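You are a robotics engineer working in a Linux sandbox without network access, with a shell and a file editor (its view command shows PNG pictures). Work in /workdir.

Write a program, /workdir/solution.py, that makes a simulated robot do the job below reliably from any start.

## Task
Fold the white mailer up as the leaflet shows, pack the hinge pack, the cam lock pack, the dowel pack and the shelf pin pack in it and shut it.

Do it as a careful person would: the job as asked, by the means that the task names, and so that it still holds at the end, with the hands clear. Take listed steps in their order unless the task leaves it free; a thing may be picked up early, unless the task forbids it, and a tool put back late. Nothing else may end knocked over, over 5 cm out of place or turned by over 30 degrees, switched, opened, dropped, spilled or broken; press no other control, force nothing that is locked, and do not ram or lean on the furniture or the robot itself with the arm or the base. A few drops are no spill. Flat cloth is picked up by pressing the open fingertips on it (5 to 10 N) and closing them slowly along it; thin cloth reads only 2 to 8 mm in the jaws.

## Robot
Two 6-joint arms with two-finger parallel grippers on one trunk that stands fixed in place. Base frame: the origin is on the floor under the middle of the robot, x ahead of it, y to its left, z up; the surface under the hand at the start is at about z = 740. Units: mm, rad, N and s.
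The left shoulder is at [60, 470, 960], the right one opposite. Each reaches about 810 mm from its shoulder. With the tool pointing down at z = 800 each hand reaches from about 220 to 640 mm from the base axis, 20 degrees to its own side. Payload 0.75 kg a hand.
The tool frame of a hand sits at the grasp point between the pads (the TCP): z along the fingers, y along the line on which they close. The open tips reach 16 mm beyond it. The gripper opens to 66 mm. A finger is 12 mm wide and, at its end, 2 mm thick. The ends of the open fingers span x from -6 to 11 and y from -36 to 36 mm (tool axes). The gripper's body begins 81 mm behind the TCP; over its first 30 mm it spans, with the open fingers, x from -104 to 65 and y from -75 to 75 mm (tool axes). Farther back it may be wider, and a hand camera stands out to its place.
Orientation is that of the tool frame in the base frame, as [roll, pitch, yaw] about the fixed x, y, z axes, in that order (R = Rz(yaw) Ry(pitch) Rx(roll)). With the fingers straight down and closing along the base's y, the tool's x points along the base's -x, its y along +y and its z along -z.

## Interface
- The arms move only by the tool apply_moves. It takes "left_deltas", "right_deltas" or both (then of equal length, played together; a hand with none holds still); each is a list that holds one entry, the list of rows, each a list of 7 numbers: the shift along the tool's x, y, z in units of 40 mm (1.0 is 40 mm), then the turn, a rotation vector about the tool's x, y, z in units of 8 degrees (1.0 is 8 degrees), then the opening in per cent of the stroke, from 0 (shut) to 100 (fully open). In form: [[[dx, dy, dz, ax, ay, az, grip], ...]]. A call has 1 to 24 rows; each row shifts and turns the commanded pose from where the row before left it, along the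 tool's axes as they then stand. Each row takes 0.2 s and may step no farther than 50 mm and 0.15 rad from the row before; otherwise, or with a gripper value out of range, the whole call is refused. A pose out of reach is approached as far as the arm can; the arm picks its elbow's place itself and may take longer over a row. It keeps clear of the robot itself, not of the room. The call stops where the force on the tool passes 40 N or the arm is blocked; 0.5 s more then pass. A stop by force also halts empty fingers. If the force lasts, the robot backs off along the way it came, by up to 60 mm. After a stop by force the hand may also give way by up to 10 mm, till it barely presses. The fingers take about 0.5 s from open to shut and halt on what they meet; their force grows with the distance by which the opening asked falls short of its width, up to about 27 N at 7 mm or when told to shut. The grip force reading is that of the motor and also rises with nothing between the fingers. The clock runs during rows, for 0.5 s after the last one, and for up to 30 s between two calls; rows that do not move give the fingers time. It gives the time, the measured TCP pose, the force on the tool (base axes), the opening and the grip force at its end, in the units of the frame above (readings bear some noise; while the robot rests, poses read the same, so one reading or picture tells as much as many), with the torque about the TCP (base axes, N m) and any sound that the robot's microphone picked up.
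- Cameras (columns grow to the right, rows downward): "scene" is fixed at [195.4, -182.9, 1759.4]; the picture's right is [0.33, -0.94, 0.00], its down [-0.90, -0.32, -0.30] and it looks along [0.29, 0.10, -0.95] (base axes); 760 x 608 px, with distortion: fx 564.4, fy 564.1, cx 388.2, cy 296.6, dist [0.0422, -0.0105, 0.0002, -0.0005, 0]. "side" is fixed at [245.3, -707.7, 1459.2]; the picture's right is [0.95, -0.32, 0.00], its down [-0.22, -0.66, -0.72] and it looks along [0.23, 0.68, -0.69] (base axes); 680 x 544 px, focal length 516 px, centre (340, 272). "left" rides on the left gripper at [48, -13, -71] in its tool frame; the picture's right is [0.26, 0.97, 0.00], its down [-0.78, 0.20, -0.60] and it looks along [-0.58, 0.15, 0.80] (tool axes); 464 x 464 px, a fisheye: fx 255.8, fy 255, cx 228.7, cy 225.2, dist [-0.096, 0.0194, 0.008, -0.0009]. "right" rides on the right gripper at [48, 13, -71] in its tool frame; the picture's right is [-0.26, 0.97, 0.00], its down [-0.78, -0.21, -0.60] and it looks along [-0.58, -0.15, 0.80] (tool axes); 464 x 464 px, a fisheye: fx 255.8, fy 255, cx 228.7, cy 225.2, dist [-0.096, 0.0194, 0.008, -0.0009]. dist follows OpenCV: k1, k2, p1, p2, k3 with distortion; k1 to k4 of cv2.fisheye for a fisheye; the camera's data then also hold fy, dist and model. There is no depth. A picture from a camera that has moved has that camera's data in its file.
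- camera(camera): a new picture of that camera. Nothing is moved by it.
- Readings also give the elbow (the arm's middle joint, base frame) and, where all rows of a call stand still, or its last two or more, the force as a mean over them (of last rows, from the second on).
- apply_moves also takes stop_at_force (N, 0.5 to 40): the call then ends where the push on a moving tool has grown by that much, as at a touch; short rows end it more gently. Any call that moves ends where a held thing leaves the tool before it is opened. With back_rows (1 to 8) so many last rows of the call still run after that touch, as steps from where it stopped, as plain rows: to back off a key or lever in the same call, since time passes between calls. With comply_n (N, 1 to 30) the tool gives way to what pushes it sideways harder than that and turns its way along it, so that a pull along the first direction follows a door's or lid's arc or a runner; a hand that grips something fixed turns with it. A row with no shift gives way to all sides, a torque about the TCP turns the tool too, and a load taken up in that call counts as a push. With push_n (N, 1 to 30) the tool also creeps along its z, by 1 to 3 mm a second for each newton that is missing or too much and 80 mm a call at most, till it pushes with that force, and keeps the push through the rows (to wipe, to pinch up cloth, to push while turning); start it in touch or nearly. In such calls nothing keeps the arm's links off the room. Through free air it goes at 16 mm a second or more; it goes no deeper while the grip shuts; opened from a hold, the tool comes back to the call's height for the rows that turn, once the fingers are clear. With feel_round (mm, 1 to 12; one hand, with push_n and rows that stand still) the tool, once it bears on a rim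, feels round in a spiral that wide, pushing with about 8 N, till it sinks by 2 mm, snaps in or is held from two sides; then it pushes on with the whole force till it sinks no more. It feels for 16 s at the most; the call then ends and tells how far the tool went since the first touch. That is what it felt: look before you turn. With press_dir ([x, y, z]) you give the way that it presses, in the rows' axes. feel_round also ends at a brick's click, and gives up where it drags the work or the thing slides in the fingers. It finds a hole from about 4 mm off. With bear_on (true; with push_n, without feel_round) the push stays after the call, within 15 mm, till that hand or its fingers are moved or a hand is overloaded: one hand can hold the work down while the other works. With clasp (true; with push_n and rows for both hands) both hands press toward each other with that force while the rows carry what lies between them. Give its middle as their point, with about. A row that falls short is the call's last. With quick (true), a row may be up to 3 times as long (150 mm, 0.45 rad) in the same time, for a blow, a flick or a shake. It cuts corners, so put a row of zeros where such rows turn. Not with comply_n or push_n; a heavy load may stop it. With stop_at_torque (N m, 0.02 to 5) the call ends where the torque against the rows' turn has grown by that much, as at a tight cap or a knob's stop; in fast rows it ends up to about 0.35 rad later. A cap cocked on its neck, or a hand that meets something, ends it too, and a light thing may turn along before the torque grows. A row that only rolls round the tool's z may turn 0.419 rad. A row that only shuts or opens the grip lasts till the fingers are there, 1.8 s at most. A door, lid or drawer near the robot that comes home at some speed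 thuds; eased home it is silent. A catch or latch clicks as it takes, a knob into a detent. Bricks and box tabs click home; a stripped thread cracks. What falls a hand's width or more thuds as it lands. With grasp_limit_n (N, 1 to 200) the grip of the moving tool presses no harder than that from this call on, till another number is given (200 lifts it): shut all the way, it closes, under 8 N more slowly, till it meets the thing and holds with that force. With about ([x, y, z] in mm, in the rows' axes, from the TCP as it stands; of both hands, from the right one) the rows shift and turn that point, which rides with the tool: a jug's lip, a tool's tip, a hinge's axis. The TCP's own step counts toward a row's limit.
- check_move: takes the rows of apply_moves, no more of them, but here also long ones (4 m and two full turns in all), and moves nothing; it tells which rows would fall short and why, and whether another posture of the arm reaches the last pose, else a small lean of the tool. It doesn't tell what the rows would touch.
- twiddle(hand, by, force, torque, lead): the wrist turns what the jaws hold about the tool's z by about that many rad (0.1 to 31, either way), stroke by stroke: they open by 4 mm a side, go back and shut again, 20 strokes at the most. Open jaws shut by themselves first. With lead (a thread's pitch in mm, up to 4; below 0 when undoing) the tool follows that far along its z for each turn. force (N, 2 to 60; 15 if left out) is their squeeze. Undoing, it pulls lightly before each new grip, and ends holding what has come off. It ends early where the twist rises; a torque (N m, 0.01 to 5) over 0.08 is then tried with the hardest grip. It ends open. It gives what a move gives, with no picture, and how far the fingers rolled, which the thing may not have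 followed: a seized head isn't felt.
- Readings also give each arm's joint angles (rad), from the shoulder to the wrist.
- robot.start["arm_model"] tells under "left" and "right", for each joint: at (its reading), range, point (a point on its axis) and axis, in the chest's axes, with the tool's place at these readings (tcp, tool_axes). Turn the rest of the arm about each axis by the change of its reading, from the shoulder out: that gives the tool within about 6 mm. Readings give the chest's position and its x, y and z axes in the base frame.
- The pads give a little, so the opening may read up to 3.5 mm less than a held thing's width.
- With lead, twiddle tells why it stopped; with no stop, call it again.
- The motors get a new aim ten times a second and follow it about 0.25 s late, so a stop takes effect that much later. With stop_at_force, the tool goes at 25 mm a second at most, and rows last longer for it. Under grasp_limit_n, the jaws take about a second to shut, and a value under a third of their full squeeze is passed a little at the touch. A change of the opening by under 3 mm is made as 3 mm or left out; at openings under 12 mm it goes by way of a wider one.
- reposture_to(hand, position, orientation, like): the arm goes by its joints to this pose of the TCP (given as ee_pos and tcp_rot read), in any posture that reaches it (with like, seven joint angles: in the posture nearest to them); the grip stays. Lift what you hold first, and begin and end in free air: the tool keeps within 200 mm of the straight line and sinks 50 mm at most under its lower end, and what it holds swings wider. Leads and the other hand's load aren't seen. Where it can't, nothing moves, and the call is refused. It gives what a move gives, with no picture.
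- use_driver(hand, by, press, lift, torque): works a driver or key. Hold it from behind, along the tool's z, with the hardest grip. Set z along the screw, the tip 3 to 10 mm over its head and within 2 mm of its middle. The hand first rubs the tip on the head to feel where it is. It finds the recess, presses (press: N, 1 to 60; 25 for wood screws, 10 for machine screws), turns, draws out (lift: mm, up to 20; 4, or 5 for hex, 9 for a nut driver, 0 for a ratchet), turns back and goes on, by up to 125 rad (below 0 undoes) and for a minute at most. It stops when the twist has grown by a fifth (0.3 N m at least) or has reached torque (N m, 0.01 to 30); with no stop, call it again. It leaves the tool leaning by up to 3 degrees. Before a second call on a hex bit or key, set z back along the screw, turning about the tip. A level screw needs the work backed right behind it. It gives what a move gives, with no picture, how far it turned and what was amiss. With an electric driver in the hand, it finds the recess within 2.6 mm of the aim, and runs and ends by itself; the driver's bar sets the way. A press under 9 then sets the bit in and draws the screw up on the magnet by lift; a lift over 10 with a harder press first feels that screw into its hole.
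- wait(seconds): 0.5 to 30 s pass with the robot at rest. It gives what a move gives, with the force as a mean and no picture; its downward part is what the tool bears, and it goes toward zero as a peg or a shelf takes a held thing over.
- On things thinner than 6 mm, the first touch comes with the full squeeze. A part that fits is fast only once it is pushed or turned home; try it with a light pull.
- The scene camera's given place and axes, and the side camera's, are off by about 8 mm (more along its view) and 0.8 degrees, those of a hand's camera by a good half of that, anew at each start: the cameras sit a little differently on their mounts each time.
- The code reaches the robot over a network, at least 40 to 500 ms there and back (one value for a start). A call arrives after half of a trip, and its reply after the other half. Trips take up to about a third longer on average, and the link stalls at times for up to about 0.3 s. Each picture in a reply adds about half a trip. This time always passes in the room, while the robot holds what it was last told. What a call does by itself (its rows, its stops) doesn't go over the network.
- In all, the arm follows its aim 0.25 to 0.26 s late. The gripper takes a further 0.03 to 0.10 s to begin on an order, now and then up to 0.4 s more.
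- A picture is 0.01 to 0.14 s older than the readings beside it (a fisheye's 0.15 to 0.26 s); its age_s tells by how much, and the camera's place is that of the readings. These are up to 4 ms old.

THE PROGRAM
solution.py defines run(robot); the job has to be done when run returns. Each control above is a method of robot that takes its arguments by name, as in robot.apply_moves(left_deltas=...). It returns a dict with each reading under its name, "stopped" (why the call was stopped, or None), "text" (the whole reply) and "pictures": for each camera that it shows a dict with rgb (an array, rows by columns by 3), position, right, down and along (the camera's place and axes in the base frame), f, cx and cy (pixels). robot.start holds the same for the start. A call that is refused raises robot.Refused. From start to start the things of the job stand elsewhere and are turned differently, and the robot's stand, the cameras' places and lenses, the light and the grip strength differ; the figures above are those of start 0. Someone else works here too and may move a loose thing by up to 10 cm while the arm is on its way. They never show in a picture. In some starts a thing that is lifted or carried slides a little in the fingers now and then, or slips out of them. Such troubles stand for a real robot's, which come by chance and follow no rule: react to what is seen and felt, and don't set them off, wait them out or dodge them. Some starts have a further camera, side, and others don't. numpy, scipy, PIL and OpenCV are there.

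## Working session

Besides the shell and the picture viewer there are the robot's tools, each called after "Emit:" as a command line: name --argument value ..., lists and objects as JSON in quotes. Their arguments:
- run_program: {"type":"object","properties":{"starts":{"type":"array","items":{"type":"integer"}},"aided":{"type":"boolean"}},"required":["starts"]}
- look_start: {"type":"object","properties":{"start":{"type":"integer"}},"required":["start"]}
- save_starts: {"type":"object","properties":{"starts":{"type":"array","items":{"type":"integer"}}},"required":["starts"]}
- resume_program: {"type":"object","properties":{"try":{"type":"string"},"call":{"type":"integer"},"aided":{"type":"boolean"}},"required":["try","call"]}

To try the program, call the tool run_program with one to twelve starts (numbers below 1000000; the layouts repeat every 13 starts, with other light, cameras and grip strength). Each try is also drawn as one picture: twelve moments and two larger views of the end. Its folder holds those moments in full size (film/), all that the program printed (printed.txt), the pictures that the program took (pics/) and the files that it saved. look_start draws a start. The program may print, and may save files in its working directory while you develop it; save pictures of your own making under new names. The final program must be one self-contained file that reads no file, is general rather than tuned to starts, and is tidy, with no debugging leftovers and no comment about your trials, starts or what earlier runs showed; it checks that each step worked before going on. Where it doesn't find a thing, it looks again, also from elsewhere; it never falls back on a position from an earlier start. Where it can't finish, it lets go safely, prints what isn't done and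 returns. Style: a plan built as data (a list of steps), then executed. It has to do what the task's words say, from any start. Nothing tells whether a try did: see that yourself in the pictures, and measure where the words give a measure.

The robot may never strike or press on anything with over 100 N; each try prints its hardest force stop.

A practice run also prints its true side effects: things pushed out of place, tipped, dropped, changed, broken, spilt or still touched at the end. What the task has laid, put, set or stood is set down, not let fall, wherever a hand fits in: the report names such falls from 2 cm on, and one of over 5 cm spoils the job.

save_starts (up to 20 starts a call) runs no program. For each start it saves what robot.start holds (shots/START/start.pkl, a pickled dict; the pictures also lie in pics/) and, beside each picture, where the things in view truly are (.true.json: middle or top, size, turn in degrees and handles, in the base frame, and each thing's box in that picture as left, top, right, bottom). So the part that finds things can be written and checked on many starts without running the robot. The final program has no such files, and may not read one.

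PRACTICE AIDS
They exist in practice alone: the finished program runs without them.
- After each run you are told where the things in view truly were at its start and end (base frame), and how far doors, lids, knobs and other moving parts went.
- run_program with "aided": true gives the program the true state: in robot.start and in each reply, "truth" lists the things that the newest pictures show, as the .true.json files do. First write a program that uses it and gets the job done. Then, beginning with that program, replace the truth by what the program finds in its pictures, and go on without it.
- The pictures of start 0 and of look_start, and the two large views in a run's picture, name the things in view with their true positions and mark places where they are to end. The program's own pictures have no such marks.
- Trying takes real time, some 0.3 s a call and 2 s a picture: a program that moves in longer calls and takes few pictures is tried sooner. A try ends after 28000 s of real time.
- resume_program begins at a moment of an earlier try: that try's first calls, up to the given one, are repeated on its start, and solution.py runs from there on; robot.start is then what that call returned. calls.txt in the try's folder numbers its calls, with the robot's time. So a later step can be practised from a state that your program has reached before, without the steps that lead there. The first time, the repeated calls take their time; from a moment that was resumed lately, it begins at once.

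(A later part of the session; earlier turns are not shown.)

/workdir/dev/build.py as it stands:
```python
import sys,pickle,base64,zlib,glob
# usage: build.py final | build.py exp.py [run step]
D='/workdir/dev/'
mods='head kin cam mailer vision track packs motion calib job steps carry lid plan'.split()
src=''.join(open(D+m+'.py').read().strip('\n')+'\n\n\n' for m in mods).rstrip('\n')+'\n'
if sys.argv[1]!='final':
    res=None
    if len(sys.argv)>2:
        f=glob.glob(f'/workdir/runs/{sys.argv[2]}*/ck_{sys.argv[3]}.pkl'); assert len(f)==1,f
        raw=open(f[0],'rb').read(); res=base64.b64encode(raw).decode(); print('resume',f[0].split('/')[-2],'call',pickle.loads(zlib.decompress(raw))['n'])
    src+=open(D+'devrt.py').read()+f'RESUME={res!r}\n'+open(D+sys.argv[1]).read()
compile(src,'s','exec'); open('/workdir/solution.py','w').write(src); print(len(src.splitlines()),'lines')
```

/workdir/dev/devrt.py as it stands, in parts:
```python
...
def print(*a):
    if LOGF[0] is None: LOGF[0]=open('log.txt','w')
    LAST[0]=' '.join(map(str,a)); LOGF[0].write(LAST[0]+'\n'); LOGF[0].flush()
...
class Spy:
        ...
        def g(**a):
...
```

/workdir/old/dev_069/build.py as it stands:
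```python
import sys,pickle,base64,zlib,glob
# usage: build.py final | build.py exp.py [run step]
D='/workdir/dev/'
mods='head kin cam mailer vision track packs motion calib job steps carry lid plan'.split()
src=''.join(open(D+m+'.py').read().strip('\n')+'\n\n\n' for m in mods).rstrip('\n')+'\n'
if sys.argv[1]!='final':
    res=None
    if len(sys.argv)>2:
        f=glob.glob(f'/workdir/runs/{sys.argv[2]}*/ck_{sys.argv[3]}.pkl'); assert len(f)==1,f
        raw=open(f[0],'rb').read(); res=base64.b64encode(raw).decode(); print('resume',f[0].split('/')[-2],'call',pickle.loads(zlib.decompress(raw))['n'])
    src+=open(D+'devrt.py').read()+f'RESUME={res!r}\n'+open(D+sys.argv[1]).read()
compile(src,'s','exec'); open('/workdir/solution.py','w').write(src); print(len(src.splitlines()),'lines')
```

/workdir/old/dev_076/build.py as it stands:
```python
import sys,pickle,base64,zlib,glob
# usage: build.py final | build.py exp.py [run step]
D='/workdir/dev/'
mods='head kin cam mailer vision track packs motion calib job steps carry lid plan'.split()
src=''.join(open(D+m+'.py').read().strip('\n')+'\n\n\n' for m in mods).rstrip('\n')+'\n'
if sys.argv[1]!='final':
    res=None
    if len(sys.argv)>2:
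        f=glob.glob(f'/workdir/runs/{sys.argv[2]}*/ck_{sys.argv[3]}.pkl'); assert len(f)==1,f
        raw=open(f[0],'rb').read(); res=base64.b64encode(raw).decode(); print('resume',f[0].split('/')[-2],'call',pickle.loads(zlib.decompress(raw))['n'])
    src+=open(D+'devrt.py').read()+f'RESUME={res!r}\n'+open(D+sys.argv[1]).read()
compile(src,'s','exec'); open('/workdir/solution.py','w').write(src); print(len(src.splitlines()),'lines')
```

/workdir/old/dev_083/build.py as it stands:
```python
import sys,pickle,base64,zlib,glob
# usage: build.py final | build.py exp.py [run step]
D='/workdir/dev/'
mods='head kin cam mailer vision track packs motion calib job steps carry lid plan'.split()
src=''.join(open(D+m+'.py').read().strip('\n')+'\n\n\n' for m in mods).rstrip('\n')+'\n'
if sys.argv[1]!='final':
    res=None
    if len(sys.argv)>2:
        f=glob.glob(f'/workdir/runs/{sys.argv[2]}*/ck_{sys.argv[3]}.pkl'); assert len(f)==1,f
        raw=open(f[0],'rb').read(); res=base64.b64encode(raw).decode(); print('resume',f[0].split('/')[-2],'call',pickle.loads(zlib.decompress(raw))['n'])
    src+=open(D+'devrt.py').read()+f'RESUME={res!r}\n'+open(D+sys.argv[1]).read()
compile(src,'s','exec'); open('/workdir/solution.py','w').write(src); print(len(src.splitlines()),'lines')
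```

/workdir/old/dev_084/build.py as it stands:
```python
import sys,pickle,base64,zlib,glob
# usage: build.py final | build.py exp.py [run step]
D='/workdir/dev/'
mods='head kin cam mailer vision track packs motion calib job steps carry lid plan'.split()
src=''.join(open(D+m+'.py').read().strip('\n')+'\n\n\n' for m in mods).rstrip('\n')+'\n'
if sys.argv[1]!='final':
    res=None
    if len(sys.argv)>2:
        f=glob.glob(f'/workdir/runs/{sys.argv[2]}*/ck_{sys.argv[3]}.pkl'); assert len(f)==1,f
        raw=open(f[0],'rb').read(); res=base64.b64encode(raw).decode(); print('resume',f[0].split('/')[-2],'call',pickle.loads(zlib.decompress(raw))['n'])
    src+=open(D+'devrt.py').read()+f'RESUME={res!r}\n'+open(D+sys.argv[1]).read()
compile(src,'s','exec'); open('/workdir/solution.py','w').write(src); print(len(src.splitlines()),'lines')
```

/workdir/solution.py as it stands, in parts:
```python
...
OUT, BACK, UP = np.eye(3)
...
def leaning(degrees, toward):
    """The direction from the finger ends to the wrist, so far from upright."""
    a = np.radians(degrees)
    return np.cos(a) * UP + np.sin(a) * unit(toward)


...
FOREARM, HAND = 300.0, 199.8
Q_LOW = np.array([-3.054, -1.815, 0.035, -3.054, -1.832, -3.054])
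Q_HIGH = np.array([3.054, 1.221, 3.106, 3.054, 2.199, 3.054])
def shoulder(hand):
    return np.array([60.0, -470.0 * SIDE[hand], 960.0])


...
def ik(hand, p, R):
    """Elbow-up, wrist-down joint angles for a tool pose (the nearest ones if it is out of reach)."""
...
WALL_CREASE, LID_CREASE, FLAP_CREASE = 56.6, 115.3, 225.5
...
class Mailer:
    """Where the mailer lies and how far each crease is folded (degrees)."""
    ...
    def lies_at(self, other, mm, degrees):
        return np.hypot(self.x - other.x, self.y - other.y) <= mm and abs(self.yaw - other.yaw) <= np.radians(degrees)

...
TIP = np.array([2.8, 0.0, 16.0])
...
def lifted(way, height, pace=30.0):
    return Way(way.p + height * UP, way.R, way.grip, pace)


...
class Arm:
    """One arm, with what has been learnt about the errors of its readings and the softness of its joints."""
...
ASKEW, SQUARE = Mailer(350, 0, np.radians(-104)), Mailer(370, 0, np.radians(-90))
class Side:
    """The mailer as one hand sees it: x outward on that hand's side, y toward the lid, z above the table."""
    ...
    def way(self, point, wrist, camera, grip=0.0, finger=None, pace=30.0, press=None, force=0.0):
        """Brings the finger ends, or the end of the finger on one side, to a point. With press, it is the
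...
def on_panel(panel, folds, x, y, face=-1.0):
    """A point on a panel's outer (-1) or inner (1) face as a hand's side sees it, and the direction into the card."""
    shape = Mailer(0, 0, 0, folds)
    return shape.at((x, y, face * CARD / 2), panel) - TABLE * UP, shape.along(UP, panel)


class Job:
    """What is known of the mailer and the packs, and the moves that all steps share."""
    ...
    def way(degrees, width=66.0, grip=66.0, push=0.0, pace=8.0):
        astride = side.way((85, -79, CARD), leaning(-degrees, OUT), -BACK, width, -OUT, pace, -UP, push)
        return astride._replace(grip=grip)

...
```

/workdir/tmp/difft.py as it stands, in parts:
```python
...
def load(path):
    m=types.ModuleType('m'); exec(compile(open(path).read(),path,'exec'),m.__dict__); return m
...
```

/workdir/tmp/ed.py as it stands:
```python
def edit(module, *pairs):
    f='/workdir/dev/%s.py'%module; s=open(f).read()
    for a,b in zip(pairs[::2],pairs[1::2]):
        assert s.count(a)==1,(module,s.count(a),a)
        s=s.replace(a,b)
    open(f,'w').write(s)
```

```bash
cd /workdir; python3 - <<'E'
import sys; sys.path.insert(0,'tmp')
from ed import edit
edit('lid', """        wrist = leaning(lean, -BACK) + 0.3 * OUT
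""", """        wrist = leaning(lean, -BACK) + np.interp(point[2], (150, 190), (0.3, 0.45)) * OUT
""",
'''    """The jaws go over the lid's front crease: one finger steers the tuck flap in, the other brings the lid down."""
''','''    """The jaws go over the lid's front crease: one finger steers the tuck flap in, the other brings the lid down.
    While the lid stands high, the wrist slants farther outward to stay within the arm's reach."""
''')
E
cat > dev/reach.py <<'E'
LAST_STEP=99
MARG={}; DOING=['']
_row=Arm.row
def row(self,q,grip,push):
    r=_row(self,q,grip,push); p,R=self.command
    d=np.linalg.norm(p-R[:,2]*HAND-shoulder(self.hand)); qq=ik(self.hand,p,R)
    k=(DOING[0],self.hand[0]); m=MARG.setdefault(k,[0,9,-1,9])
    m[0]=max(m[0],d); g=np.minimum(qq-Q_LOW,Q_HIGH-qq)
    if g.min()<m[1]: m[1],m[2]=g.min(),int(g.argmin())
    m[3]=min(m[3],qq[4])
    return r
Arm.row=row
_go2=Job.go_both
def go2(job,doing,moves,**o):
    DOING[0]=doing
    try: _go2(job,doing,moves,**o)
    finally: DOING[0]='other'
Job.go_both=go2
def after(job):
    pickle.dump(MARG,open('marg.pkl','wb'))
E
python3 dev/build.py final; python3 - <<'E'
import sys; sys.path.insert(0,'/workdir')
from solution import *
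for sl in ((0.3,0.3),(0.3,0.45)):
  for M in (Mailer(370,0,np.radians(-90)),Mailer(375,1,np.radians(-90)),Mailer(385,12,np.radians(-87)),Mailer(392,20,np.radians(-83))):
    side=Side(M,'right'); out=[]
    for lid,flap,up in ((-2,50,22),(-2,50,6),(10,68,0),(18,77,0),(27,86,0),(36,95,0)):
        point=on_panel('flap',{'back':90,'lid':lid,'flap':flap},-28,FLAP_CREASE+29)[0]
        lean=max(0,lid-np.degrees(np.arccos((29*np.sin(np.radians(flap))+2)/42)))
        wrist=leaning(lean,-BACK)+np.interp(point[2],(150,190),sl)*OUT
        w=side.way(point,wrist,np.cross(wrist,leaning(90+lean,-BACK)),42,-BACK,7.0); w=lifted(w,up)
        d=np.linalg.norm(w.p-w.R@TIP-w.R[:,2]*HAND-shoulder('right')); out.append('%.0f(z%.0f)'%(d,point[2]))
    print(sl,M.x,M.y,out)
E
python3 dev/build.py reach.py
```

```text
2022 lines
(0.3, 0.3) 370 0 ['608(z191)', '603(z191)', '579(z176)', '566(z164)', '554(z148)', '545(z131)']
(0.3, 0.3) 375 1 ['612(z191)', '607(z191)', '583(z176)', '570(z164)', '558(z148)', '548(z131)']
(0.3, 0.3) 385 12 ['629(z191)', '625(z191)', '599(z176)', '586(z164)', '573(z148)', '563(z131)']
(0.3, 0.3) 392 20 ['644(z191)', '639(z191)', '612(z176)', '598(z164)', '585(z148)', '574(z131)']
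(0.3, 0.45) 370 0 ['586(z191)', '581(z191)', '564(z176)', '558(z164)', '554(z148)', '545(z131)']
(0.3, 0.45) 375 1 ['590(z191)', '585(z191)', '568(z176)', '562(z164)', '558(z148)', '548(z131)']
(0.3, 0.45) 385 12 ['608(z191)', '603(z191)', '585(z176)', '578(z164)', '573(z148)', '563(z131)']
(0.3, 0.45) 392 20 ['624(z191)', '619(z191)', '599(z176)', '591(z164)', '585(z148)', '574(z131)']
2155 lines
```

```bash
cd /workdir; python3 - <<'E'
import sys; sys.path.insert(0,'tmp')
from ed import edit
edit('lid', "(150, 190), (0.3, 0.45))", "(150, 190), (0.3, 0.5))")
edit('kin', "FOREARM, HAND = 300.0, 199.8\n", "FOREARM, HAND = 300.0, 199.8\nWRIST_REACH = 602.0\n",
 "r, d = np.hypot(w[0], w[1]), np.linalg.norm(w)", "r, d = np.hypot(w[0], w[1]), min(np.linalg.norm(w), WRIST_REACH)")
E
grep -n "room(" dev/*.py | grep -v "make_room\|devrt\|exp" | cut -c1-170; python3 dev/build.py reach.py
```

```text
dev/calib.py:73:        while arm.room(p, R) < 0.1 and np.linalg.norm(p - middle) < 400:
dev/calib.py:75:        if arm.room(p, R) >= 0.1:
dev/carry.py:55:    return min(arm.room(way.p, way.R), arm.room(way.p + 70 * UP, way.R), platform, 0.3)
dev/dry.py:48:        if self.room(w.p,w.R)<0: print('   UNREACHABLE',self.hand,w.p.round(),self.joints(w.p,w.R))
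dev/dry.py:79:    return dict(room=arm.room(way.p,way.R),q=q,tab=min(B[:,2].min(),F[:,2].min()+8)-740,f=f[kf],kf=kf,b=b[kb],kb=kb)
dev/dry.py:93:    return dict(fing=f[kf],body=b[kb],tab=min(B[:,2].min()-743,A[:,2].min()-785),room=40*arm.room(w.p,w.R),
dev/job.py:86:            if self.body.arms[hand].room(way.p, way.R) > 0.05:
dev/motion.py:61:    def room(self, p, R):
2156 lines
```

Emit:
run_program --starts '[128,113]'

```text
start 128: the program ran to its end; ended at 1172 s after 437 calls; force stops 0; side effects: none; picture: runs/093_start128/film.png
truly, at the start (base frame, mm): white mailer middle [318.0, 57.0, 741.0], turned -115.0 degrees; hinge pack middle [585.0, 295.0, 751.0], turned -37.0 degrees; white mailer inside top [322.0, 55.0, 743.0], turned -115.0 degrees; cam lock pack middle [372.0, 356.0, 749.0], turned 152.0 degrees; dowel pack middle [240.0, -283.0, 749.0], turned 128.0 degrees; shelf pin pack middle [572.0, -230.0, 748.0], turned -81.0 degrees; white mailer right back ear middle [344.0, -87.0, 741.0], turned to 0.0 degrees (shut 90.0, open 0.0); white mailer right outer wall middle [264.0, -59.0, 741.0], turned to -0.0 degrees (shut 90.0, open 0.0); white mailer right lid wing middle [427.0, -114.0, 741.0], turned to 0.0 degrees (shut 90.0, open 0.0); white mailer right wall top middle [250.0, -89.0, 741.0], turned to 0.0 degrees (shut 90.0, open 0.0); white mailer right inner wall middle [236.0, -118.0, 741.0], turned to 0.0 degrees (shut 90.0, open 0.0); white mailer back wall middle [396.0, 20.0, 741.0], turned to -0.0 degrees (shut 90.0, open 0.0); white mailer lid middle [472.0, -15.0, 741.0], turned to -0.0 degrees (shut 90.0, open 0.0); white mailer right front ear middle [190.0, -15.0, 741.0], turned to -0.0 degrees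 (shut 90.0, open 0.0); white mailer left wall top middle [386.0, 203.0, 741.0], turned to 0.0 degrees (shut 90.0, open 0.0); white mailer left inner wall middle [400.0, 232.0, 741.0], turned to 0.0 degrees (shut 90.0, open 0.0)
truly, at the end (base frame, mm): white mailer middle [376.0, 1.0, 741.0], turned -90.0 degrees; hinge pack middle [381.0, 30.0, 754.0], turned 180.0 degrees; white mailer inside top [380.0, 1.0, 743.0], turned -90.0 degrees; cam lock pack middle [379.0, 31.0, 774.0], turned -2.0 degrees; dowel pack middle [378.0, -33.0, 752.0], turned 0.0 degrees; shelf pin pack middle [376.0, -33.0, 769.0], turned 178.0 degrees; white mailer left wall top middle [376.0, 96.0, 801.0], turned to 89.4 degrees (shut 90.0, open 0.0); white mailer right wall top middle [376.0, -94.0, 800.0], turned to 91.6 degrees (shut 90.0, open 0.0); white mailer left outer wall middle [376.0, 99.0, 771.0], turned to 89.5 degrees (shut 90.0, open 0.0); white mailer right outer wall middle [376.0, -98.0, 771.0], turned to 89.5 degrees (shut 90.0, open 0.0); white mailer left front ear middle [345.0, 96.0, 770.0], turned to 89.5 degrees (shut 90.0, open 0.0); white mailer left inner wall middle [376.0, 92.0, 772.0], turned to 89.9 degrees (shut 90.0, open 0.0); white mailer right inner wall middle [376.0, -91.0, 771.0], turned to 87.7 degrees (shut 90.0, open 0.0); white mailer left lid wing middle [377.0, 86.0, 777.0], turned to 94.4 degrees (shut 90.0, open 0.0); white mailer right lid wing middle [376.0, -85.0, 777.0], turned to 93.9 degrees (shut 90.0, open 0.0); white mailer left back ear middle [407.0, 96.0, 769.0], turned to 89.5 degrees (shut 90.0, open 0.0)
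truly, parts that move: white mailer right back ear turns from 90 (shut) to 0 (open) degrees: 0 at the start, -1.2 to 132.1 on the way, 89.5 at the end; white mailer right outer wall turns from 90 (shut) to 0 (open) degrees: -0 at the start, -0 to 90.4 on the way, 89.5 at the end; white mailer right lid wing turns from 90 (shut) to 0 (open) degrees: 0 at the start, 0 to 159.8 on the way, 93.9 at the end; white mailer right wall top turns from 90 (shut) to 0 (open) degrees: 0 at the start, 0 to 98.5 on the way, 91.6 at the end; white mailer right inner wall turns from 90 (shut) to 0 (open) degrees: 0 at the start, 0 to 106.6 on the way, 87.7 at the end; white mailer back wall turns from 90 (shut) to 0 (open) degrees: -0 at the start, -0 to 91.3 on the way, 91 at the end; white mailer lid turns from 90 (shut) to 0 (open) degrees: -0 at the start, -8.9 to 91.4 on the way, 91.4 at the end; white mailer right front ear turns from 90 (shut) to 0 (open) degrees: -0 at the start, -17.7 to 143.1 on the way, 89.5 at the end
@18 press the lid shut: call 437, 1171 s, attempts 1

start 113: the program ran to its end; ended at 1158 s after 397 calls; force stops 0; side effects: none; picture: runs/093_start113/film.png
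truly, at the start (base frame, mm): white mailer middle [355.0, 50.0, 741.0], turned -94.0 degrees; hinge pack middle [574.0, 369.0, 751.0], turned -149.0 degrees; white mailer inside top [359.0, 50.0, 743.0], turned -94.0 degrees; cam lock pack middle [477.0, 402.0, 749.0], turned 91.0 degrees; dowel pack middle [315.0, -303.0, 749.0], turned 132.0 degrees; shelf pin pack middle [462.0, -208.0, 748.0], turned 160.0 degrees; white mailer right outer wall middle [346.0, -78.0, 741.0], turned to -0.0 degrees (shut 90.0, open 0.0); white mailer right wall top middle [344.0, -111.0, 741.0], turned to 0.0 degrees (shut 90.0, open 0.0); white mailer right inner wall middle [342.0, -143.0, 741.0], turned to 0.0 degrees (shut 90.0, open 0.0); white mailer right front ear middle [262.0, -64.0, 741.0], turned to -0.0 degrees (shut 90.0, open 0.0); white mailer right back ear middle [431.0, -76.0, 741.0], turned to 0.0 degrees (shut 90.0, open 0.0); white mailer left inner wall middle [369.0, 243.0, 741.0], turned to 0.0 degrees (shut 90.0, open 0.0); white mailer left wall top middle [367.0, 210.0, 741.0], turned to 0.0 degrees (shut 90.0, open 0.0); white mailer front wall middle [270.0, 56.0, 741.0], turned to 0.0 degrees (shut 90.0, open 0.0); white mailer left outer wall middle [365.0, 178.0, 741.0], turned to -0.0 degrees (shut 90.0, open 0.0); white mailer back wall middle [441.0, 44.0, 741.0], turned to -0.0 degrees (shut 90.0, open 0.0)
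truly, at the end (base frame, mm): white mailer middle [374.0, 1.0, 741.0], turned -88.0 degrees; hinge pack middle [378.0, 29.0, 754.0], turned -178.0 degrees; white mailer inside top [378.0, 1.0, 743.0], turned -88.0 degrees; cam lock pack middle [377.0, 32.0, 774.0], turned 0.0 degrees; dowel pack middle [374.0, -31.0, 752.0], turned 1.0 degrees; white mailer right wall top middle [377.0, -95.0, 800.0], turned to 93.5 degrees (shut 90.0, open 0.0); white mailer left wall top middle [371.0, 96.0, 801.0], turned to 89.1 degrees (shut 90.0, open 0.0); white mailer right outer wall middle [377.0, -98.0, 771.0], turned to 89.5 degrees (shut 90.0, open 0.0); white mailer right front ear middle [345.0, -96.0, 770.0], turned to 89.5 degrees (shut 90.0, open 0.0); white mailer left outer wall middle [370.0, 99.0, 771.0], turned to 89.5 degrees (shut 90.0, open 0.0); white mailer right inner wall middle [377.0, -91.0, 771.0], turned to 85.8 degrees (shut 90.0, open 0.0); white mailer left front ear middle [339.0, 95.0, 770.0], turned to 89.5 degrees (shut 90.0, open 0.0); white mailer right lid wing middle [377.0, -85.0, 777.0], turned to 93.9 degrees (shut 90.0, open 0.0); white mailer left inner wall middle [371.0, 92.0, 772.0], turned to 90.2 degrees (shut 90.0, open 0.0); white mailer right back ear middle [408.0, -93.0, 769.0], turned to 89.5 degrees (shut 90.0, open 0.0); white mailer left lid wing middle [371.0, 86.0, 777.0], turned to 94.4 degrees (shut 90.0, open 0.0)
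truly, parts that move: white mailer right outer wall turns from 90 (shut) to 0 (open) degrees: -0 at the start, -0 to 90.4 on the way, 89.5 at the end; white mailer right wall top turns from 90 (shut) to 0 (open) degrees: 0 at the start, 0 to 98 on the way, 93.5 at the end; white mailer right inner wall turns from 90 (shut) to 0 (open) degrees: 0 at the start, 0 to 109.6 on the way, 85.8 at the end; white mailer right front ear turns from 90 (shut) to 0 (open) degrees: -0 at the start, -16.6 to 139.1 on the way, 89.5 at the end; white mailer right back ear turns from 90 (shut) to 0 (open) degrees: 0 at the start, -1.1 to 134.3 on the way, 89.5 at the end; white mailer left inner wall turns from 90 (shut) to 0 (open) degrees: 0 at the start, 0 to 109.5 on the way, 90.2 at the end; white mailer left wall top turns from 90 (shut) to 0 (open) degrees: 0 at the start, -0.7 to 98.7 on the way, 89.1 at the end; white mailer front wall turns from 90 (shut) to 0 (open) degrees: 0 at the start, 0 to 142.3 on the way, 89.2 at the end
@18 press the lid shut: call 397, 1156 s, attempts 1
```

```bash
cd /workdir; for r in runs/093_start128 runs/093_start113; do echo $r; grep -n "Trouble\|attempts [2-9]\|\[[0-9]*\] \[" $r/log.txt | grep -v heard | cut -c1-200; python3 - <<E
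import pickle
M=pickle.load(open('$r/marg.pkl','rb'))
print('reach',[(k,round(v[0])) for k,v in sorted(M.items(),key=lambda kv:-kv[1][0])[:10]])
print('limit',[(k,round(v[1],2),v[2]) for k,v in sorted(M.items(),key=lambda kv:kv[1][1])[:10]])
print('wrist',[(k,round(v[3],2)) for k,v in sorted(M.items(),key=lambda kv:kv[1][3])[:8]])
E
grep -A12 "over the flap" $r/log.txt | cut -c1-110 | head -8; done 2>&1 | sed 's/np.float64//g'
```

```text
runs/093_start128
88:   [174] ["right hand out of reach, approached as far as the arm can: row 4 (row 4: the arm would meet the robot's body; short by 7.0 mm and 0.035 rad)"]
90:Trouble while trying to turn the right ears in: turn an ear in: a pose is out of reach.
113:@7 turn the right ears in: call 213, 557 s, attempts 2
reach [(('', 'r'), 599), (('lift the mailer', 'l'), 586), (('over the flap', 'r'), 582), (('set the mailer down', 'l'), 580), (('under the lid', 'r'), 578), (('lift the back wall', 'r'), 574), (('steer the flap in', 'r'), 573), (('over the pack', 'r'), 570), (('', 'l'), 563), (('carry', 'r'), 561)]
limit [(('under the lid', 'r'), (0.04), 1), (('off the front wall', 'r'), (0.08), 5), (('pinch the front wall', 'r'), (0.08), 5), (('lift the back wall', 'r'), (0.11), 1), (('ease off', 'l'), (0.14), 3), (('bend the wing', 'l'), (0.14), 3), (('pinch the front wall', 'l'), (0.16), 5), (('off the front wall', 'l'), (0.16), 5), (('ease off', 'r'), (0.17), 3), (('bend the wing', 'r'), (0.17), 3)]
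wrist [(('hold', 'r'), (0.26)), (('carry', 'r'), (0.3)), (('carry', 'l'), (0.31)), (('behind the side flap', 'l'), (0.35)), (('behind the side flap', 'r'), (0.35)), (('roll', 'l'), (0.36)), (('roll', 'r'), (0.37)), (('look', 'r'), (0.41))]
405 over the flap | r [-30  57 204] e[-2 -1  8] F[-1 -0  2] o42  
406 steer the flap in | r [-29  33 180] e[-1  3  4] F[-5  5  1] o42  
407 steer the flap in | r [-29  16 168] e[-1  2  4] F[-3  3  4] o42  
408 steer the flap in | r [-29  -6 145] e[-1 -7 -3] F[ 1 -1  5] o42  
409 steer the flap in | r [-29 -15 124] e[-1 -5 -7] F[-5  3  4] o42  
410 steer the flap in | r [-29 -15 112] e[-1  1 -4] F[-3 -1  3] o42  
411 steer the flap in | r [-27 -12 107] e[1 5 2] F[-7  1  4] o42  
412 steer the flap in | r [-26 -13  98] e[2 5 1] F[-7  1  4] o43  
runs/093_start113
reach [(('', 'r'), 599), (('', 'l'), 589), (('lift the mailer', 'l'), 588), (('over the flap', 'r'), 586), (('set the mailer down', 'l'), 582), (('steer the flap in', 'r'), 577), (('over the tray', 'l'), 564), (('under the lid', 'r'), 561), (('stand the back wall up', 'r'), 558), (('lift the back wall', 'r'), 556)]
limit [(('under the lid', 'r'), (0.12), 1), (('hold', 'l'), (0.13), 5), (('let go', 'l'), (0.13), 5), (('pinch the front wall', 'r'), (0.13), 5), (('off the front wall', 'r'), (0.13), 5), (('lift the back wall', 'r'), (0.18), 1), (('ease off', 'l'), (0.2), 3), (('bend the wing', 'l'), (0.2), 3), (('', 'r'), (0.23), 1), (('pinch the front wall', 'l'), (0.24), 5)]
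wrist [(('hold', 'r'), (0.22)), (('carry', 'r'), (0.3)), (('behind the side flap', 'r'), (0.36)), (('roll', 'r'), (0.37)), (('carry', 'l'), (0.38)), (('let go', 'r'), (0.38)), (('look', 'r'), (0.38)), (('behind the side flap', 'l'), (0.4))]
365 over the flap | r [-31  59 202] e[-3 -0  6] F[-5  5  1] o42  
366 steer the flap in | r [-29  36 180] e[-1  5  4] F[-6  7  3] o42  
367 steer the flap in | r [-28  13 162] e[-0 -1 -1] F[-6  6  3] o42  
368 steer the flap in | r [-28  -4 147] e[-0 -4 -2] F[ 0 -1  5] o42  
369 steer the flap in | r [-29 -14 126] e[-1 -4 -6] F[-3  2  3] o42  
370 steer the flap in | r [-28 -15 112] e[-0  0 -3] F[-4 -2  6] o42  
371 steer the flap in | r [-27 -14 103] e[ 1  3 -2] F[-6  1  4] o43  
372 steer the flap in | r [-26 -11 100] e[2 7 3] F[-6  2  4] o41  
```

```bash
cd /workdir; sed -n 66,113p runs/093_start128/log.txt | cut -c1-190; grep -n "def turn_ears" -B2 -A48 dev/steps.py; grep -l "robot's body" runs/*/log.txt | tail -20
```

```text
133 lift the back wall | r [ 50 128 187] e[-2 -4 -5] F[-2  6 -4] o60  
134 lift the back wall | r [ 51  49 199] e[-2 -5 -2] F[-3  7 -2] o60  
135 ease off | r [ 48 199 132] e[-1 -2  1] F[ 4 -8  2] o60  
137 let go | l [-251  -31  148] e[-1 -1 -2] F[0 0 1] o0  
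139 hold | l [-177    5    4] e[ 1  0 -1] F[ 2  1 21] o60  
141 push it over | r [ 48 -81 107] e[ 3  2 -2] F[-0  3  3] o60  
143 ease off | r [248 -31 151] e[-2 -1  1] F[-1  3 -0] o60  
144 let go | l [-250  -31  150] e[-0 -1  0] F[ 1  5 -1] o60  
  see 148 c0.54 M(354 1 -97)  back=82 lid=10
@5 raise the back wall: call 148, 359 s, attempts 1
150 hold | r [ 24 -10   2] e[-1 -2 -1] F[ 1 -0 21] o0  
153 turn an ear in | l [-70  28  25] e[2 3 6] F[-2 -4  3] o0  
155 ease off | l [-173   13   71] e[1 1 2] F[ 1  4 -4] o0  
157 turn an ear in | l [-69 -29  22] e[ 4 -4  3] F[-2  1  2] o0  
159 ease off | l [-173  -29   72] e[ 2 -0  3] F[ 0  3 -4] o0  
160 away | l [-251  -31  152] e[-1 -1  2] F[ 1  3 -2] o0  
162 let go | r [248 -30 152] e[-2 -0  2] F[-2  4 -1] o0  
  see 166 c0.53 M(354 1 -97)  front=77 back=75 lid=8 lfe=83 lbe=78
@6 turn the left ears in: call 166, 424 s, attempts 1
168 hold | l [-27  -8   3] e[-2 -0 -1] F[-0  2 20] o0  
171 turn an ear in | r [72 27 22] e[-0  2  3] F[ 3 -2  3] o0  
173 ease off | r [173  10  69] e[-2 -2 -1] F[-2  2 -4] o0  
   [174] ["right hand out of reach, approached as far as the arm can: row 4 (row 4: the arm would meet the robot's body; short by 7.0 mm and 0.035 rad)"]
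174 turn an ear in | r [182 -84  69] e[0 0 0] F[-1  2 -5] o0  
Trouble while trying to turn the right ears in: turn an ear in: a pose is out of reach.
175 let go | l [-22 -10   5] e[ 5 -2  2] F[ 1  1 18] o23  
176 let go | r [182 -84  69] e[ 0 -0 -0] F[-2  3 -5] o24  
177 draw back | l [-36 -20   5] e[ -6  -9 -18] F[6 5 6] o23  
178 draw back | l [-54 -31  58] e[-12 -10 -32] F[ 4  3 -2] o24  
179 draw back | l [-256  -36  133] e[ -6  -6 -17] F[ 2  3 -0] o24  
180 draw back | l [-257  -38  129] e[ -7  -8 -21] F[ 0  1 -0] o24  
182 draw back | r [196 -88  84] e[-1 -1  2] F[-3  1 -4] o24  
183 draw back | r [250 -96 129] e[ 0 -2  3] F[-1  2 -2] o24  
184 draw back | r [251 -31 149] e[ 1 -1 -1] F[ 1 -2 -1] o24  
185 draw back | r [251 -29 153] e[1 1 3] F[ 1  1 -2] o24  
  see 190 c0.53 M(344 24 -97)  front=78 back=77 lid=7 rfe=-6 rbe=76
192 pinch the front wall | l [-24 -59  38] e[-0  1  1] F[-0  1  3] o2  
193 lift the mailer | l [-24 -56  49] e[ 0 -0  2] F[-5 -4  2] o2  
194 set the mailer down | l [-25 -59  38] e[-1  0  1] F[1 1 3] o2  
196 off the front wall | l [-249  -32  150] e[ 1 -2 -0] F[ 2  3 -1] o40  
  see 200 c0.55 M(370 2 -90)  lid=7
202 hold | l [-24  -8   3] e[ 1  0 -1] F[ 2  1 18] o0  
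204 turn an ear in | r [ 69 -30  19] e[-2 -4  0] F[ 3 -3  3] o0  
206 ease off | r [175 -29  69] e[-1 -0 -0] F[-1  2 -3] o0  
207 away | r [249 -27 151] e[-1  3  1] F[-1  4 -2] o0  
209 let go | l [-250  -30  150] e[ 0 -0 -0] F[ 2  3 -0] o0  
  see 213 c0.54 M(370 2 -90)  front=78 back=76 lid=7 rfe=84 rbe=76
@7 turn the right ears in: call 213, 557 s, attempts 2
235-
236-
237:def turn_ears(job, hand):
238-    job.hold(OTHER[hand], (25, -8), leaning(13, (1, -0.8, 0)), BACK)
239-    for wall in ('back', 'front'):
240-        if job.fold('%s %s ear' % (hand, wall)) < 72:
241-            turn_ear(job, hand, wall)
242-    job.go('away', hand, [job.ready(hand)])
243-    job.let_go(OTHER[hand])
244-
245-
246-def raise_side(job, hand):
247-    """Lifts a side flap off the table. The other hand is left holding the front wall upright."""
248-    side, other = job.side(hand), OTHER[hand]
249-    upright = [front_grip(job.side(other), 52.0, wall=91, force=force) for force in (0, 6, 12)]
250-
251-    def sweep(angle, pace, force):
252-        point, normal = on_panel('right outer', {'right outer': angle}, 200, -30)
253-        return side.spatula(point, 33, 0, pace, normal, force)
254-
255-    pinch_front(job, other, 52.0)
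256-    if job.fold(hand + ' outer') > 36:
257-        job.go('bear down', other, upright)
258-        return
259-    way_down = lift_front(job, other, WALL_CREASE, 10, 52.0)
260-    job.go('under the side flap', hand, [side.spatula((x, -38, z + job.attempt), 33, 0, pace) for x, z, pace in (
261-        (260, 70, 40), (240, 8, 15), (200, 7, 8))], carrying=True)
262-    job.go('set the mailer down', other, way_down + upright)
263-    job.go('lift the side flap', hand, [sweep(a, 12, 3) for a in (15, 30, 45, 60, 75, 92)])
264-    job.dwell(4)
265-    job.go('ease off', hand, [sweep(a, 20, 0) for a in (75, 60, 40)]
266-           + [backed(sweep(40, 20, 0), 40, 20), job.ready(hand)])
267-
268-
269-def roll_over(job, hand):
270-    """The inner finger takes the side flap up and over the ears. If it is half rolled, the outer one stands it up."""
271-    side = job.side(hand)
272-
273-    def over(outer, apex, reach, lean, force, grip=50.0, stroke=0.0):
274-        top = min(0.75 * apex, 86)
275-        folds = {'right outer': outer, 'right top': top, 'right inner': apex - top}
276-        point, normal = on_panel('right inner', folds, INNER_CREASE + reach, -8)
277-        way = side.way(point, leaning(lean, OUT) - 0.2 * BACK, BACK, grip, -OUT, 6, normal, force)
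278-        return way._replace(push=way.push + side.axes @ Mailer(0, 0, 0, folds).along(OUT, 'right inner') * stroke)
279-
280-    def against(x, z, lean, grip=46.0, force=0.0):
281-        return side.way((x, -8, z), leaning(lean, OUT) - 0.2 * BACK, BACK, grip, OUT, 6, -OUT, force)
282-
283-    if job.fold(hand + ' top') < 25:
284-        behind = over(26, 0, 40, 12, 0)._replace(pace=20)
285-        way_in = [lifted(behind, 70), behind]
runs/093_start128/log.txt
```

```bash
cd /workdir; grep -n "^def turn_ear(" -A36 dev/steps.py; sed -n 1,92p dev/steps.py; grep -h "out of reach" runs/*/log.txt | sed 's/.*row [0-9]*: //' | cut -c1-60 | sed 's/short by.*//' | sort | uniq -c
```

```text
219:def turn_ear(job, hand, wall):
220-    """Pushes an ear so far round that it springs back to square."""
221-    side, name, now = job.side(hand), 'right %s ear' % wall, job.fold('%s %s ear' % (hand, wall))
222-    end, turns = {'back': (1, (0, -10, -15, -15, -8, -8)), 'front': (-1, (-8, -8, -4, 0, 3, 3))}[wall]
223-
224-    def behind(angle, force, pace=9):
225-        height, lean, turn, camera = (np.interp(angle, (-24, 10, 45, 75, 100, 132), values) for values in (
226-            (24, 24, 24, 24, 22, 15), (50, 50, 54, 54, 54, 54), turns, (225, 255, 255, 270, 270, 270)))
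227-        point, normal = on_panel(name, {wall: 85, name: angle}, EAR_CREASE + 40, end * (WALL_CREASE + height))
228-        return side.way(point, leaning(lean, heading(turn)), heading(camera), pace=pace, press=normal, force=force)
229-
230-    first = behind(min(now - 12, -26), 0, 20)
231-    job.go('turn an ear in', hand, job.toward(hand, backed(first, 70, 40)) + [first]
232-           + [behind(a, 2.4) for a in (0, 25, 50, 75, 100, 116, 132 + 3 * job.attempt)])
233-    job.dwell(6)
234-    job.go('ease off', hand, [behind(a, 0, 16) for a in (110, 85, 60)] + [backed(behind(60, 0), 70)])
235-
236-
237-def turn_ears(job, hand):
238-    job.hold(OTHER[hand], (25, -8), leaning(13, (1, -0.8, 0)), BACK)
239-    for wall in ('back', 'front'):
240-        if job.fold('%s %s ear' % (hand, wall)) < 72:
241-            turn_ear(job, hand, wall)
242-    job.go('away', hand, [job.ready(hand)])
243-    job.let_go(OTHER[hand])
244-
245-
246-def raise_side(job, hand):
247-    """Lifts a side flap off the table. The other hand is left holding the front wall upright."""
248-    side, other = job.side(hand), OTHER[hand]
249-    upright = [front_grip(job.side(other), 52.0, wall=91, force=force) for force in (0, 6, 12)]
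250-
251-    def sweep(angle, pace, force):
252-        point, normal = on_panel('right outer', {'right outer': angle}, 200, -30)
253-        return side.spatula(point, 33, 0, pace, normal, force)
254-
255-    pinch_front(job, other, 52.0)
# ---------------------------------------------------------------- holding and moving the mailer
def slide_blank(job, goal):
    """Drags the flat blank along the table under the fingers of both hands. They go a little farther, as they slip."""
    start, ways = job.mailer, {}
    first, last = (np.array([mailer.x, mailer.y, mailer.yaw]) for mailer in (start, goal))
    slip = np.array([7, 7, np.radians(4)])
    shift = last - first + np.clip(0.6 * (last - first), -slip, slip)
    poses = np.linspace(first, first + shift, int(max(np.hypot(*shift[:2]), 150 * abs(shift[2])) / 8) + 2)
    for hand in HANDS:
        R = aimed((0.1, 0.25 * SIDE[hand], -1), (-1, 0, 0))
        points = np.array([Mailer(*pose).at((125 * SIDE[hand], 48, CARD / 2 + 1)) for pose in poses])
        drag = np.gradient(points, axis=0)
        drag *= 1.6 / np.linalg.norm(drag, axis=1, keepdims=True)
        path = [Way(p, R, 0.0, 20.0, pull - 3 * UP) for p, pull in zip(points, drag)]
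        ways[hand] = [lifted(path[0], 100, 40), lifted(path[0], 10), lifted(path[0], 0, 5),
                      path[0]._replace(push=-3 * UP), *path, path[-1], path[-1]]
    job.go_both('over the blank', {hand: path[:2] for hand, path in ways.items()})
    job.go_both('slide', {hand: path[2:] for hand, path in ways.items()})
    job.mailer = Mailer(goal.x, goal.y, goal.yaw, start.folds)
    job.go_both('off the blank', {hand: [lifted(path[-1], 0), lifted(path[-1], 10, 10), lifted(path[-1], 100)]
                                  for hand, path in ways.items()})


def front_grip(side, x, grip=0.0, wall=86.0, pivot=WALL_CREASE, tilt=0.0, rise=0.0, pace=10.0, force=0.0):
    """The jaws round the upright front wall, with the mailer tilted up about a line across it."""
    turn, line = rx(-np.radians(tilt)), pivot * BACK
    point = on_panel('front', {'front': wall}, x, -WALL_CREASE - 36, 0.0)[0] + rise * UP
    way = side.way(line + turn @ (point - line), turn @ leaning(90 - wall, -BACK), -OUT, grip, None, pace)
    return way._replace(push=-force * UP)


def under_flap(side, x):
    """The way to the front wall beneath the overhanging tuck flap."""
    return [side.way((x, y, z), leaning(lean, -BACK), -heading(turn), 32.0, pace=pace)
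            for y, z, lean, turn, pace in ((-80, 80, 22, 12, 40), (-62, 76, 24, 12, 12), (-57, 48, 16, 7, 12))]


def pinch_front(job, hand, x, wall=86.0):
    side, locked = job.side(hand), 'right inner' in job.locked
    around = front_grip(side, x, 32.0 if locked else 44.0, wall, pace=12)
    way_in = under_flap(side, x) if locked else [lifted(around, 70, 40)]
    job.go('pinch the front wall', hand, job.toward(hand, way_in[0]) + way_in[1:] + [around]
           + [around._replace(grip=20.0)] * 2 + [around._replace(grip=0.0)] * 3)


def hold_front(job, hand, x=35.0):
    """Pinches the front wall and bears down on it."""
    pinch_front(job, hand, x, 92.0)
    job.go('bear down', hand, [front_grip(job.side(hand), x, wall=92.0, force=force) for force in (7, 14)])


def off_front(job, hand):
    side, on, locked = job.side(hand), job.here(hand), 'right inner' in job.locked
    off = on._replace(grip=32.0 if locked else 40.0)
    way_out = under_flap(side, side.place_of(on)[0])[::-1] if locked else [lifted(off, 60, 20)]
    way_out += job.away(hand, way_out[-1]) if locked else [job.ready(hand)]
    job.go('off the front wall', hand, [on, on._replace(grip=14.0), off, off] + way_out)


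def pin_wall(job, hand):
    """Feels for the top of a side wall, from the outside in, and bears down on it."""
    side = job.side(hand)

    def on_top(x, z, force=0.0, pace=5.0):
        return side.way((x, -15, z), leaning(44, OUT), -BACK, pace=pace, press=-UP, force=force)

    job.go('beside the wall', hand, job.toward(hand, backed(on_top(95, 76), 60, 40)) + [on_top(95, 76, pace=15)])
    for x in (94.5, 91.0):
        job.follow('pin the wall', hand, [on_top(x, 70), on_top(x, 66), on_top(x, 61.5, 4), on_top(x, 61.5, 14)])
        if side.place_of(job.body.arms[hand].tip())[2] > 55:
            return
        job.go('off the wall', hand, [on_top(108, 50), on_top(108, 76)])
    raise Mishap('the top of the side wall was missed')


def lift_front(job, hand, pivot, degrees, x=24.0):
    """Tilts the mailer up by its pinched front wall, so that a finger gets under its flaps. Gives the way down."""
    side = job.side(hand)
    arc = [front_grip(side, x, pivot=pivot, tilt=tilt, pace=12) for tilt in np.linspace(0, degrees, 4)[1:]]
    job.go('lift the mailer', hand, arc, carrying=True)
    return arc[-2::-1] + [front_grip(side, x, rise=8), front_grip(side, x, pace=3)]


def shift_mailer(job, goal, hand='left'):
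    """Draws the mailer along the table by its front wall."""
    pinch_front(job, hand, 24.0)
    job.mailer = Mailer(goal.x, goal.y, goal.yaw, job.mailer.folds)
    job.go('set the mailer down', hand, lift_front(job, hand, WALL_CREASE, 5))
    off_front(job, hand)


def bring_mailer(job, goal):
      1 Trouble while trying to tuck the lid in: over the flap: a po
      1 Trouble while trying to turn the right ears in: turn an ear 
      1 the arm is stretched; 
      1 the arm would meet the robot's body; 
```

```bash
cd /workdir; python3 - <<'E'
import sys; sys.path.insert(0,'tmp')
from ed import edit
edit('steps', "while not job.mailer.lies_at(goal, 17, 7):", "while not job.mailer.lies_at(goal, 17, 5 if goal is SQUARE else 7):")
E
python3 dev/build.py final; awk 'length>120' solution.py; diff old/final_e.py solution.py; cp solution.py old/final_f.py; grep -n -i "open(\|pickle\|truth\|debug\|trial\|start [0-9]\|TODO\|imwrite" solution.py; grep -n "print(" solution.py; python3 -m pyflakes solution.py 2>&1 | head
```

```text
2023 lines
94a95
> WRIST_REACH = 602.0
140c141
<     r, d = np.hypot(w[0], w[1]), np.linalg.norm(w)
---
>     r, d = np.hypot(w[0], w[1]), min(np.linalg.norm(w), WRIST_REACH)
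1245c1246
<     while not job.mailer.lies_at(goal, 17, 7):
---
>     while not job.mailer.lies_at(goal, 17, 5 if goal is SQUARE else 7):
1848c1849,1850
<     """The jaws go over the lid's front crease: one finger steers the tuck flap in, the other brings the lid down."""
---
>     """The jaws go over the lid's front crease: one finger steers the tuck flap in, the other brings the lid down.
>     While the lid stands high, the wrist slants farther outward to stay within the arm's reach."""
1852c1854
<         wrist = leaning(lean, -BACK) + 0.3 * OUT
---
>         wrist = leaning(lean, -BACK) + np.interp(point[2], (150, 190), (0.3, 0.5)) * OUT
2004:            print('Trouble while trying to %s: %s.' % (step.what, mishap))
2020:            print('Could not %s: %s.' % (step.what, trouble))
2021:            print('Not done: %s.' % '; '.join(step.what for step in PLAN[number:]))
2023:    print('The mailer is folded, packed and shut.')
python3.13: No module named pyflakes
```

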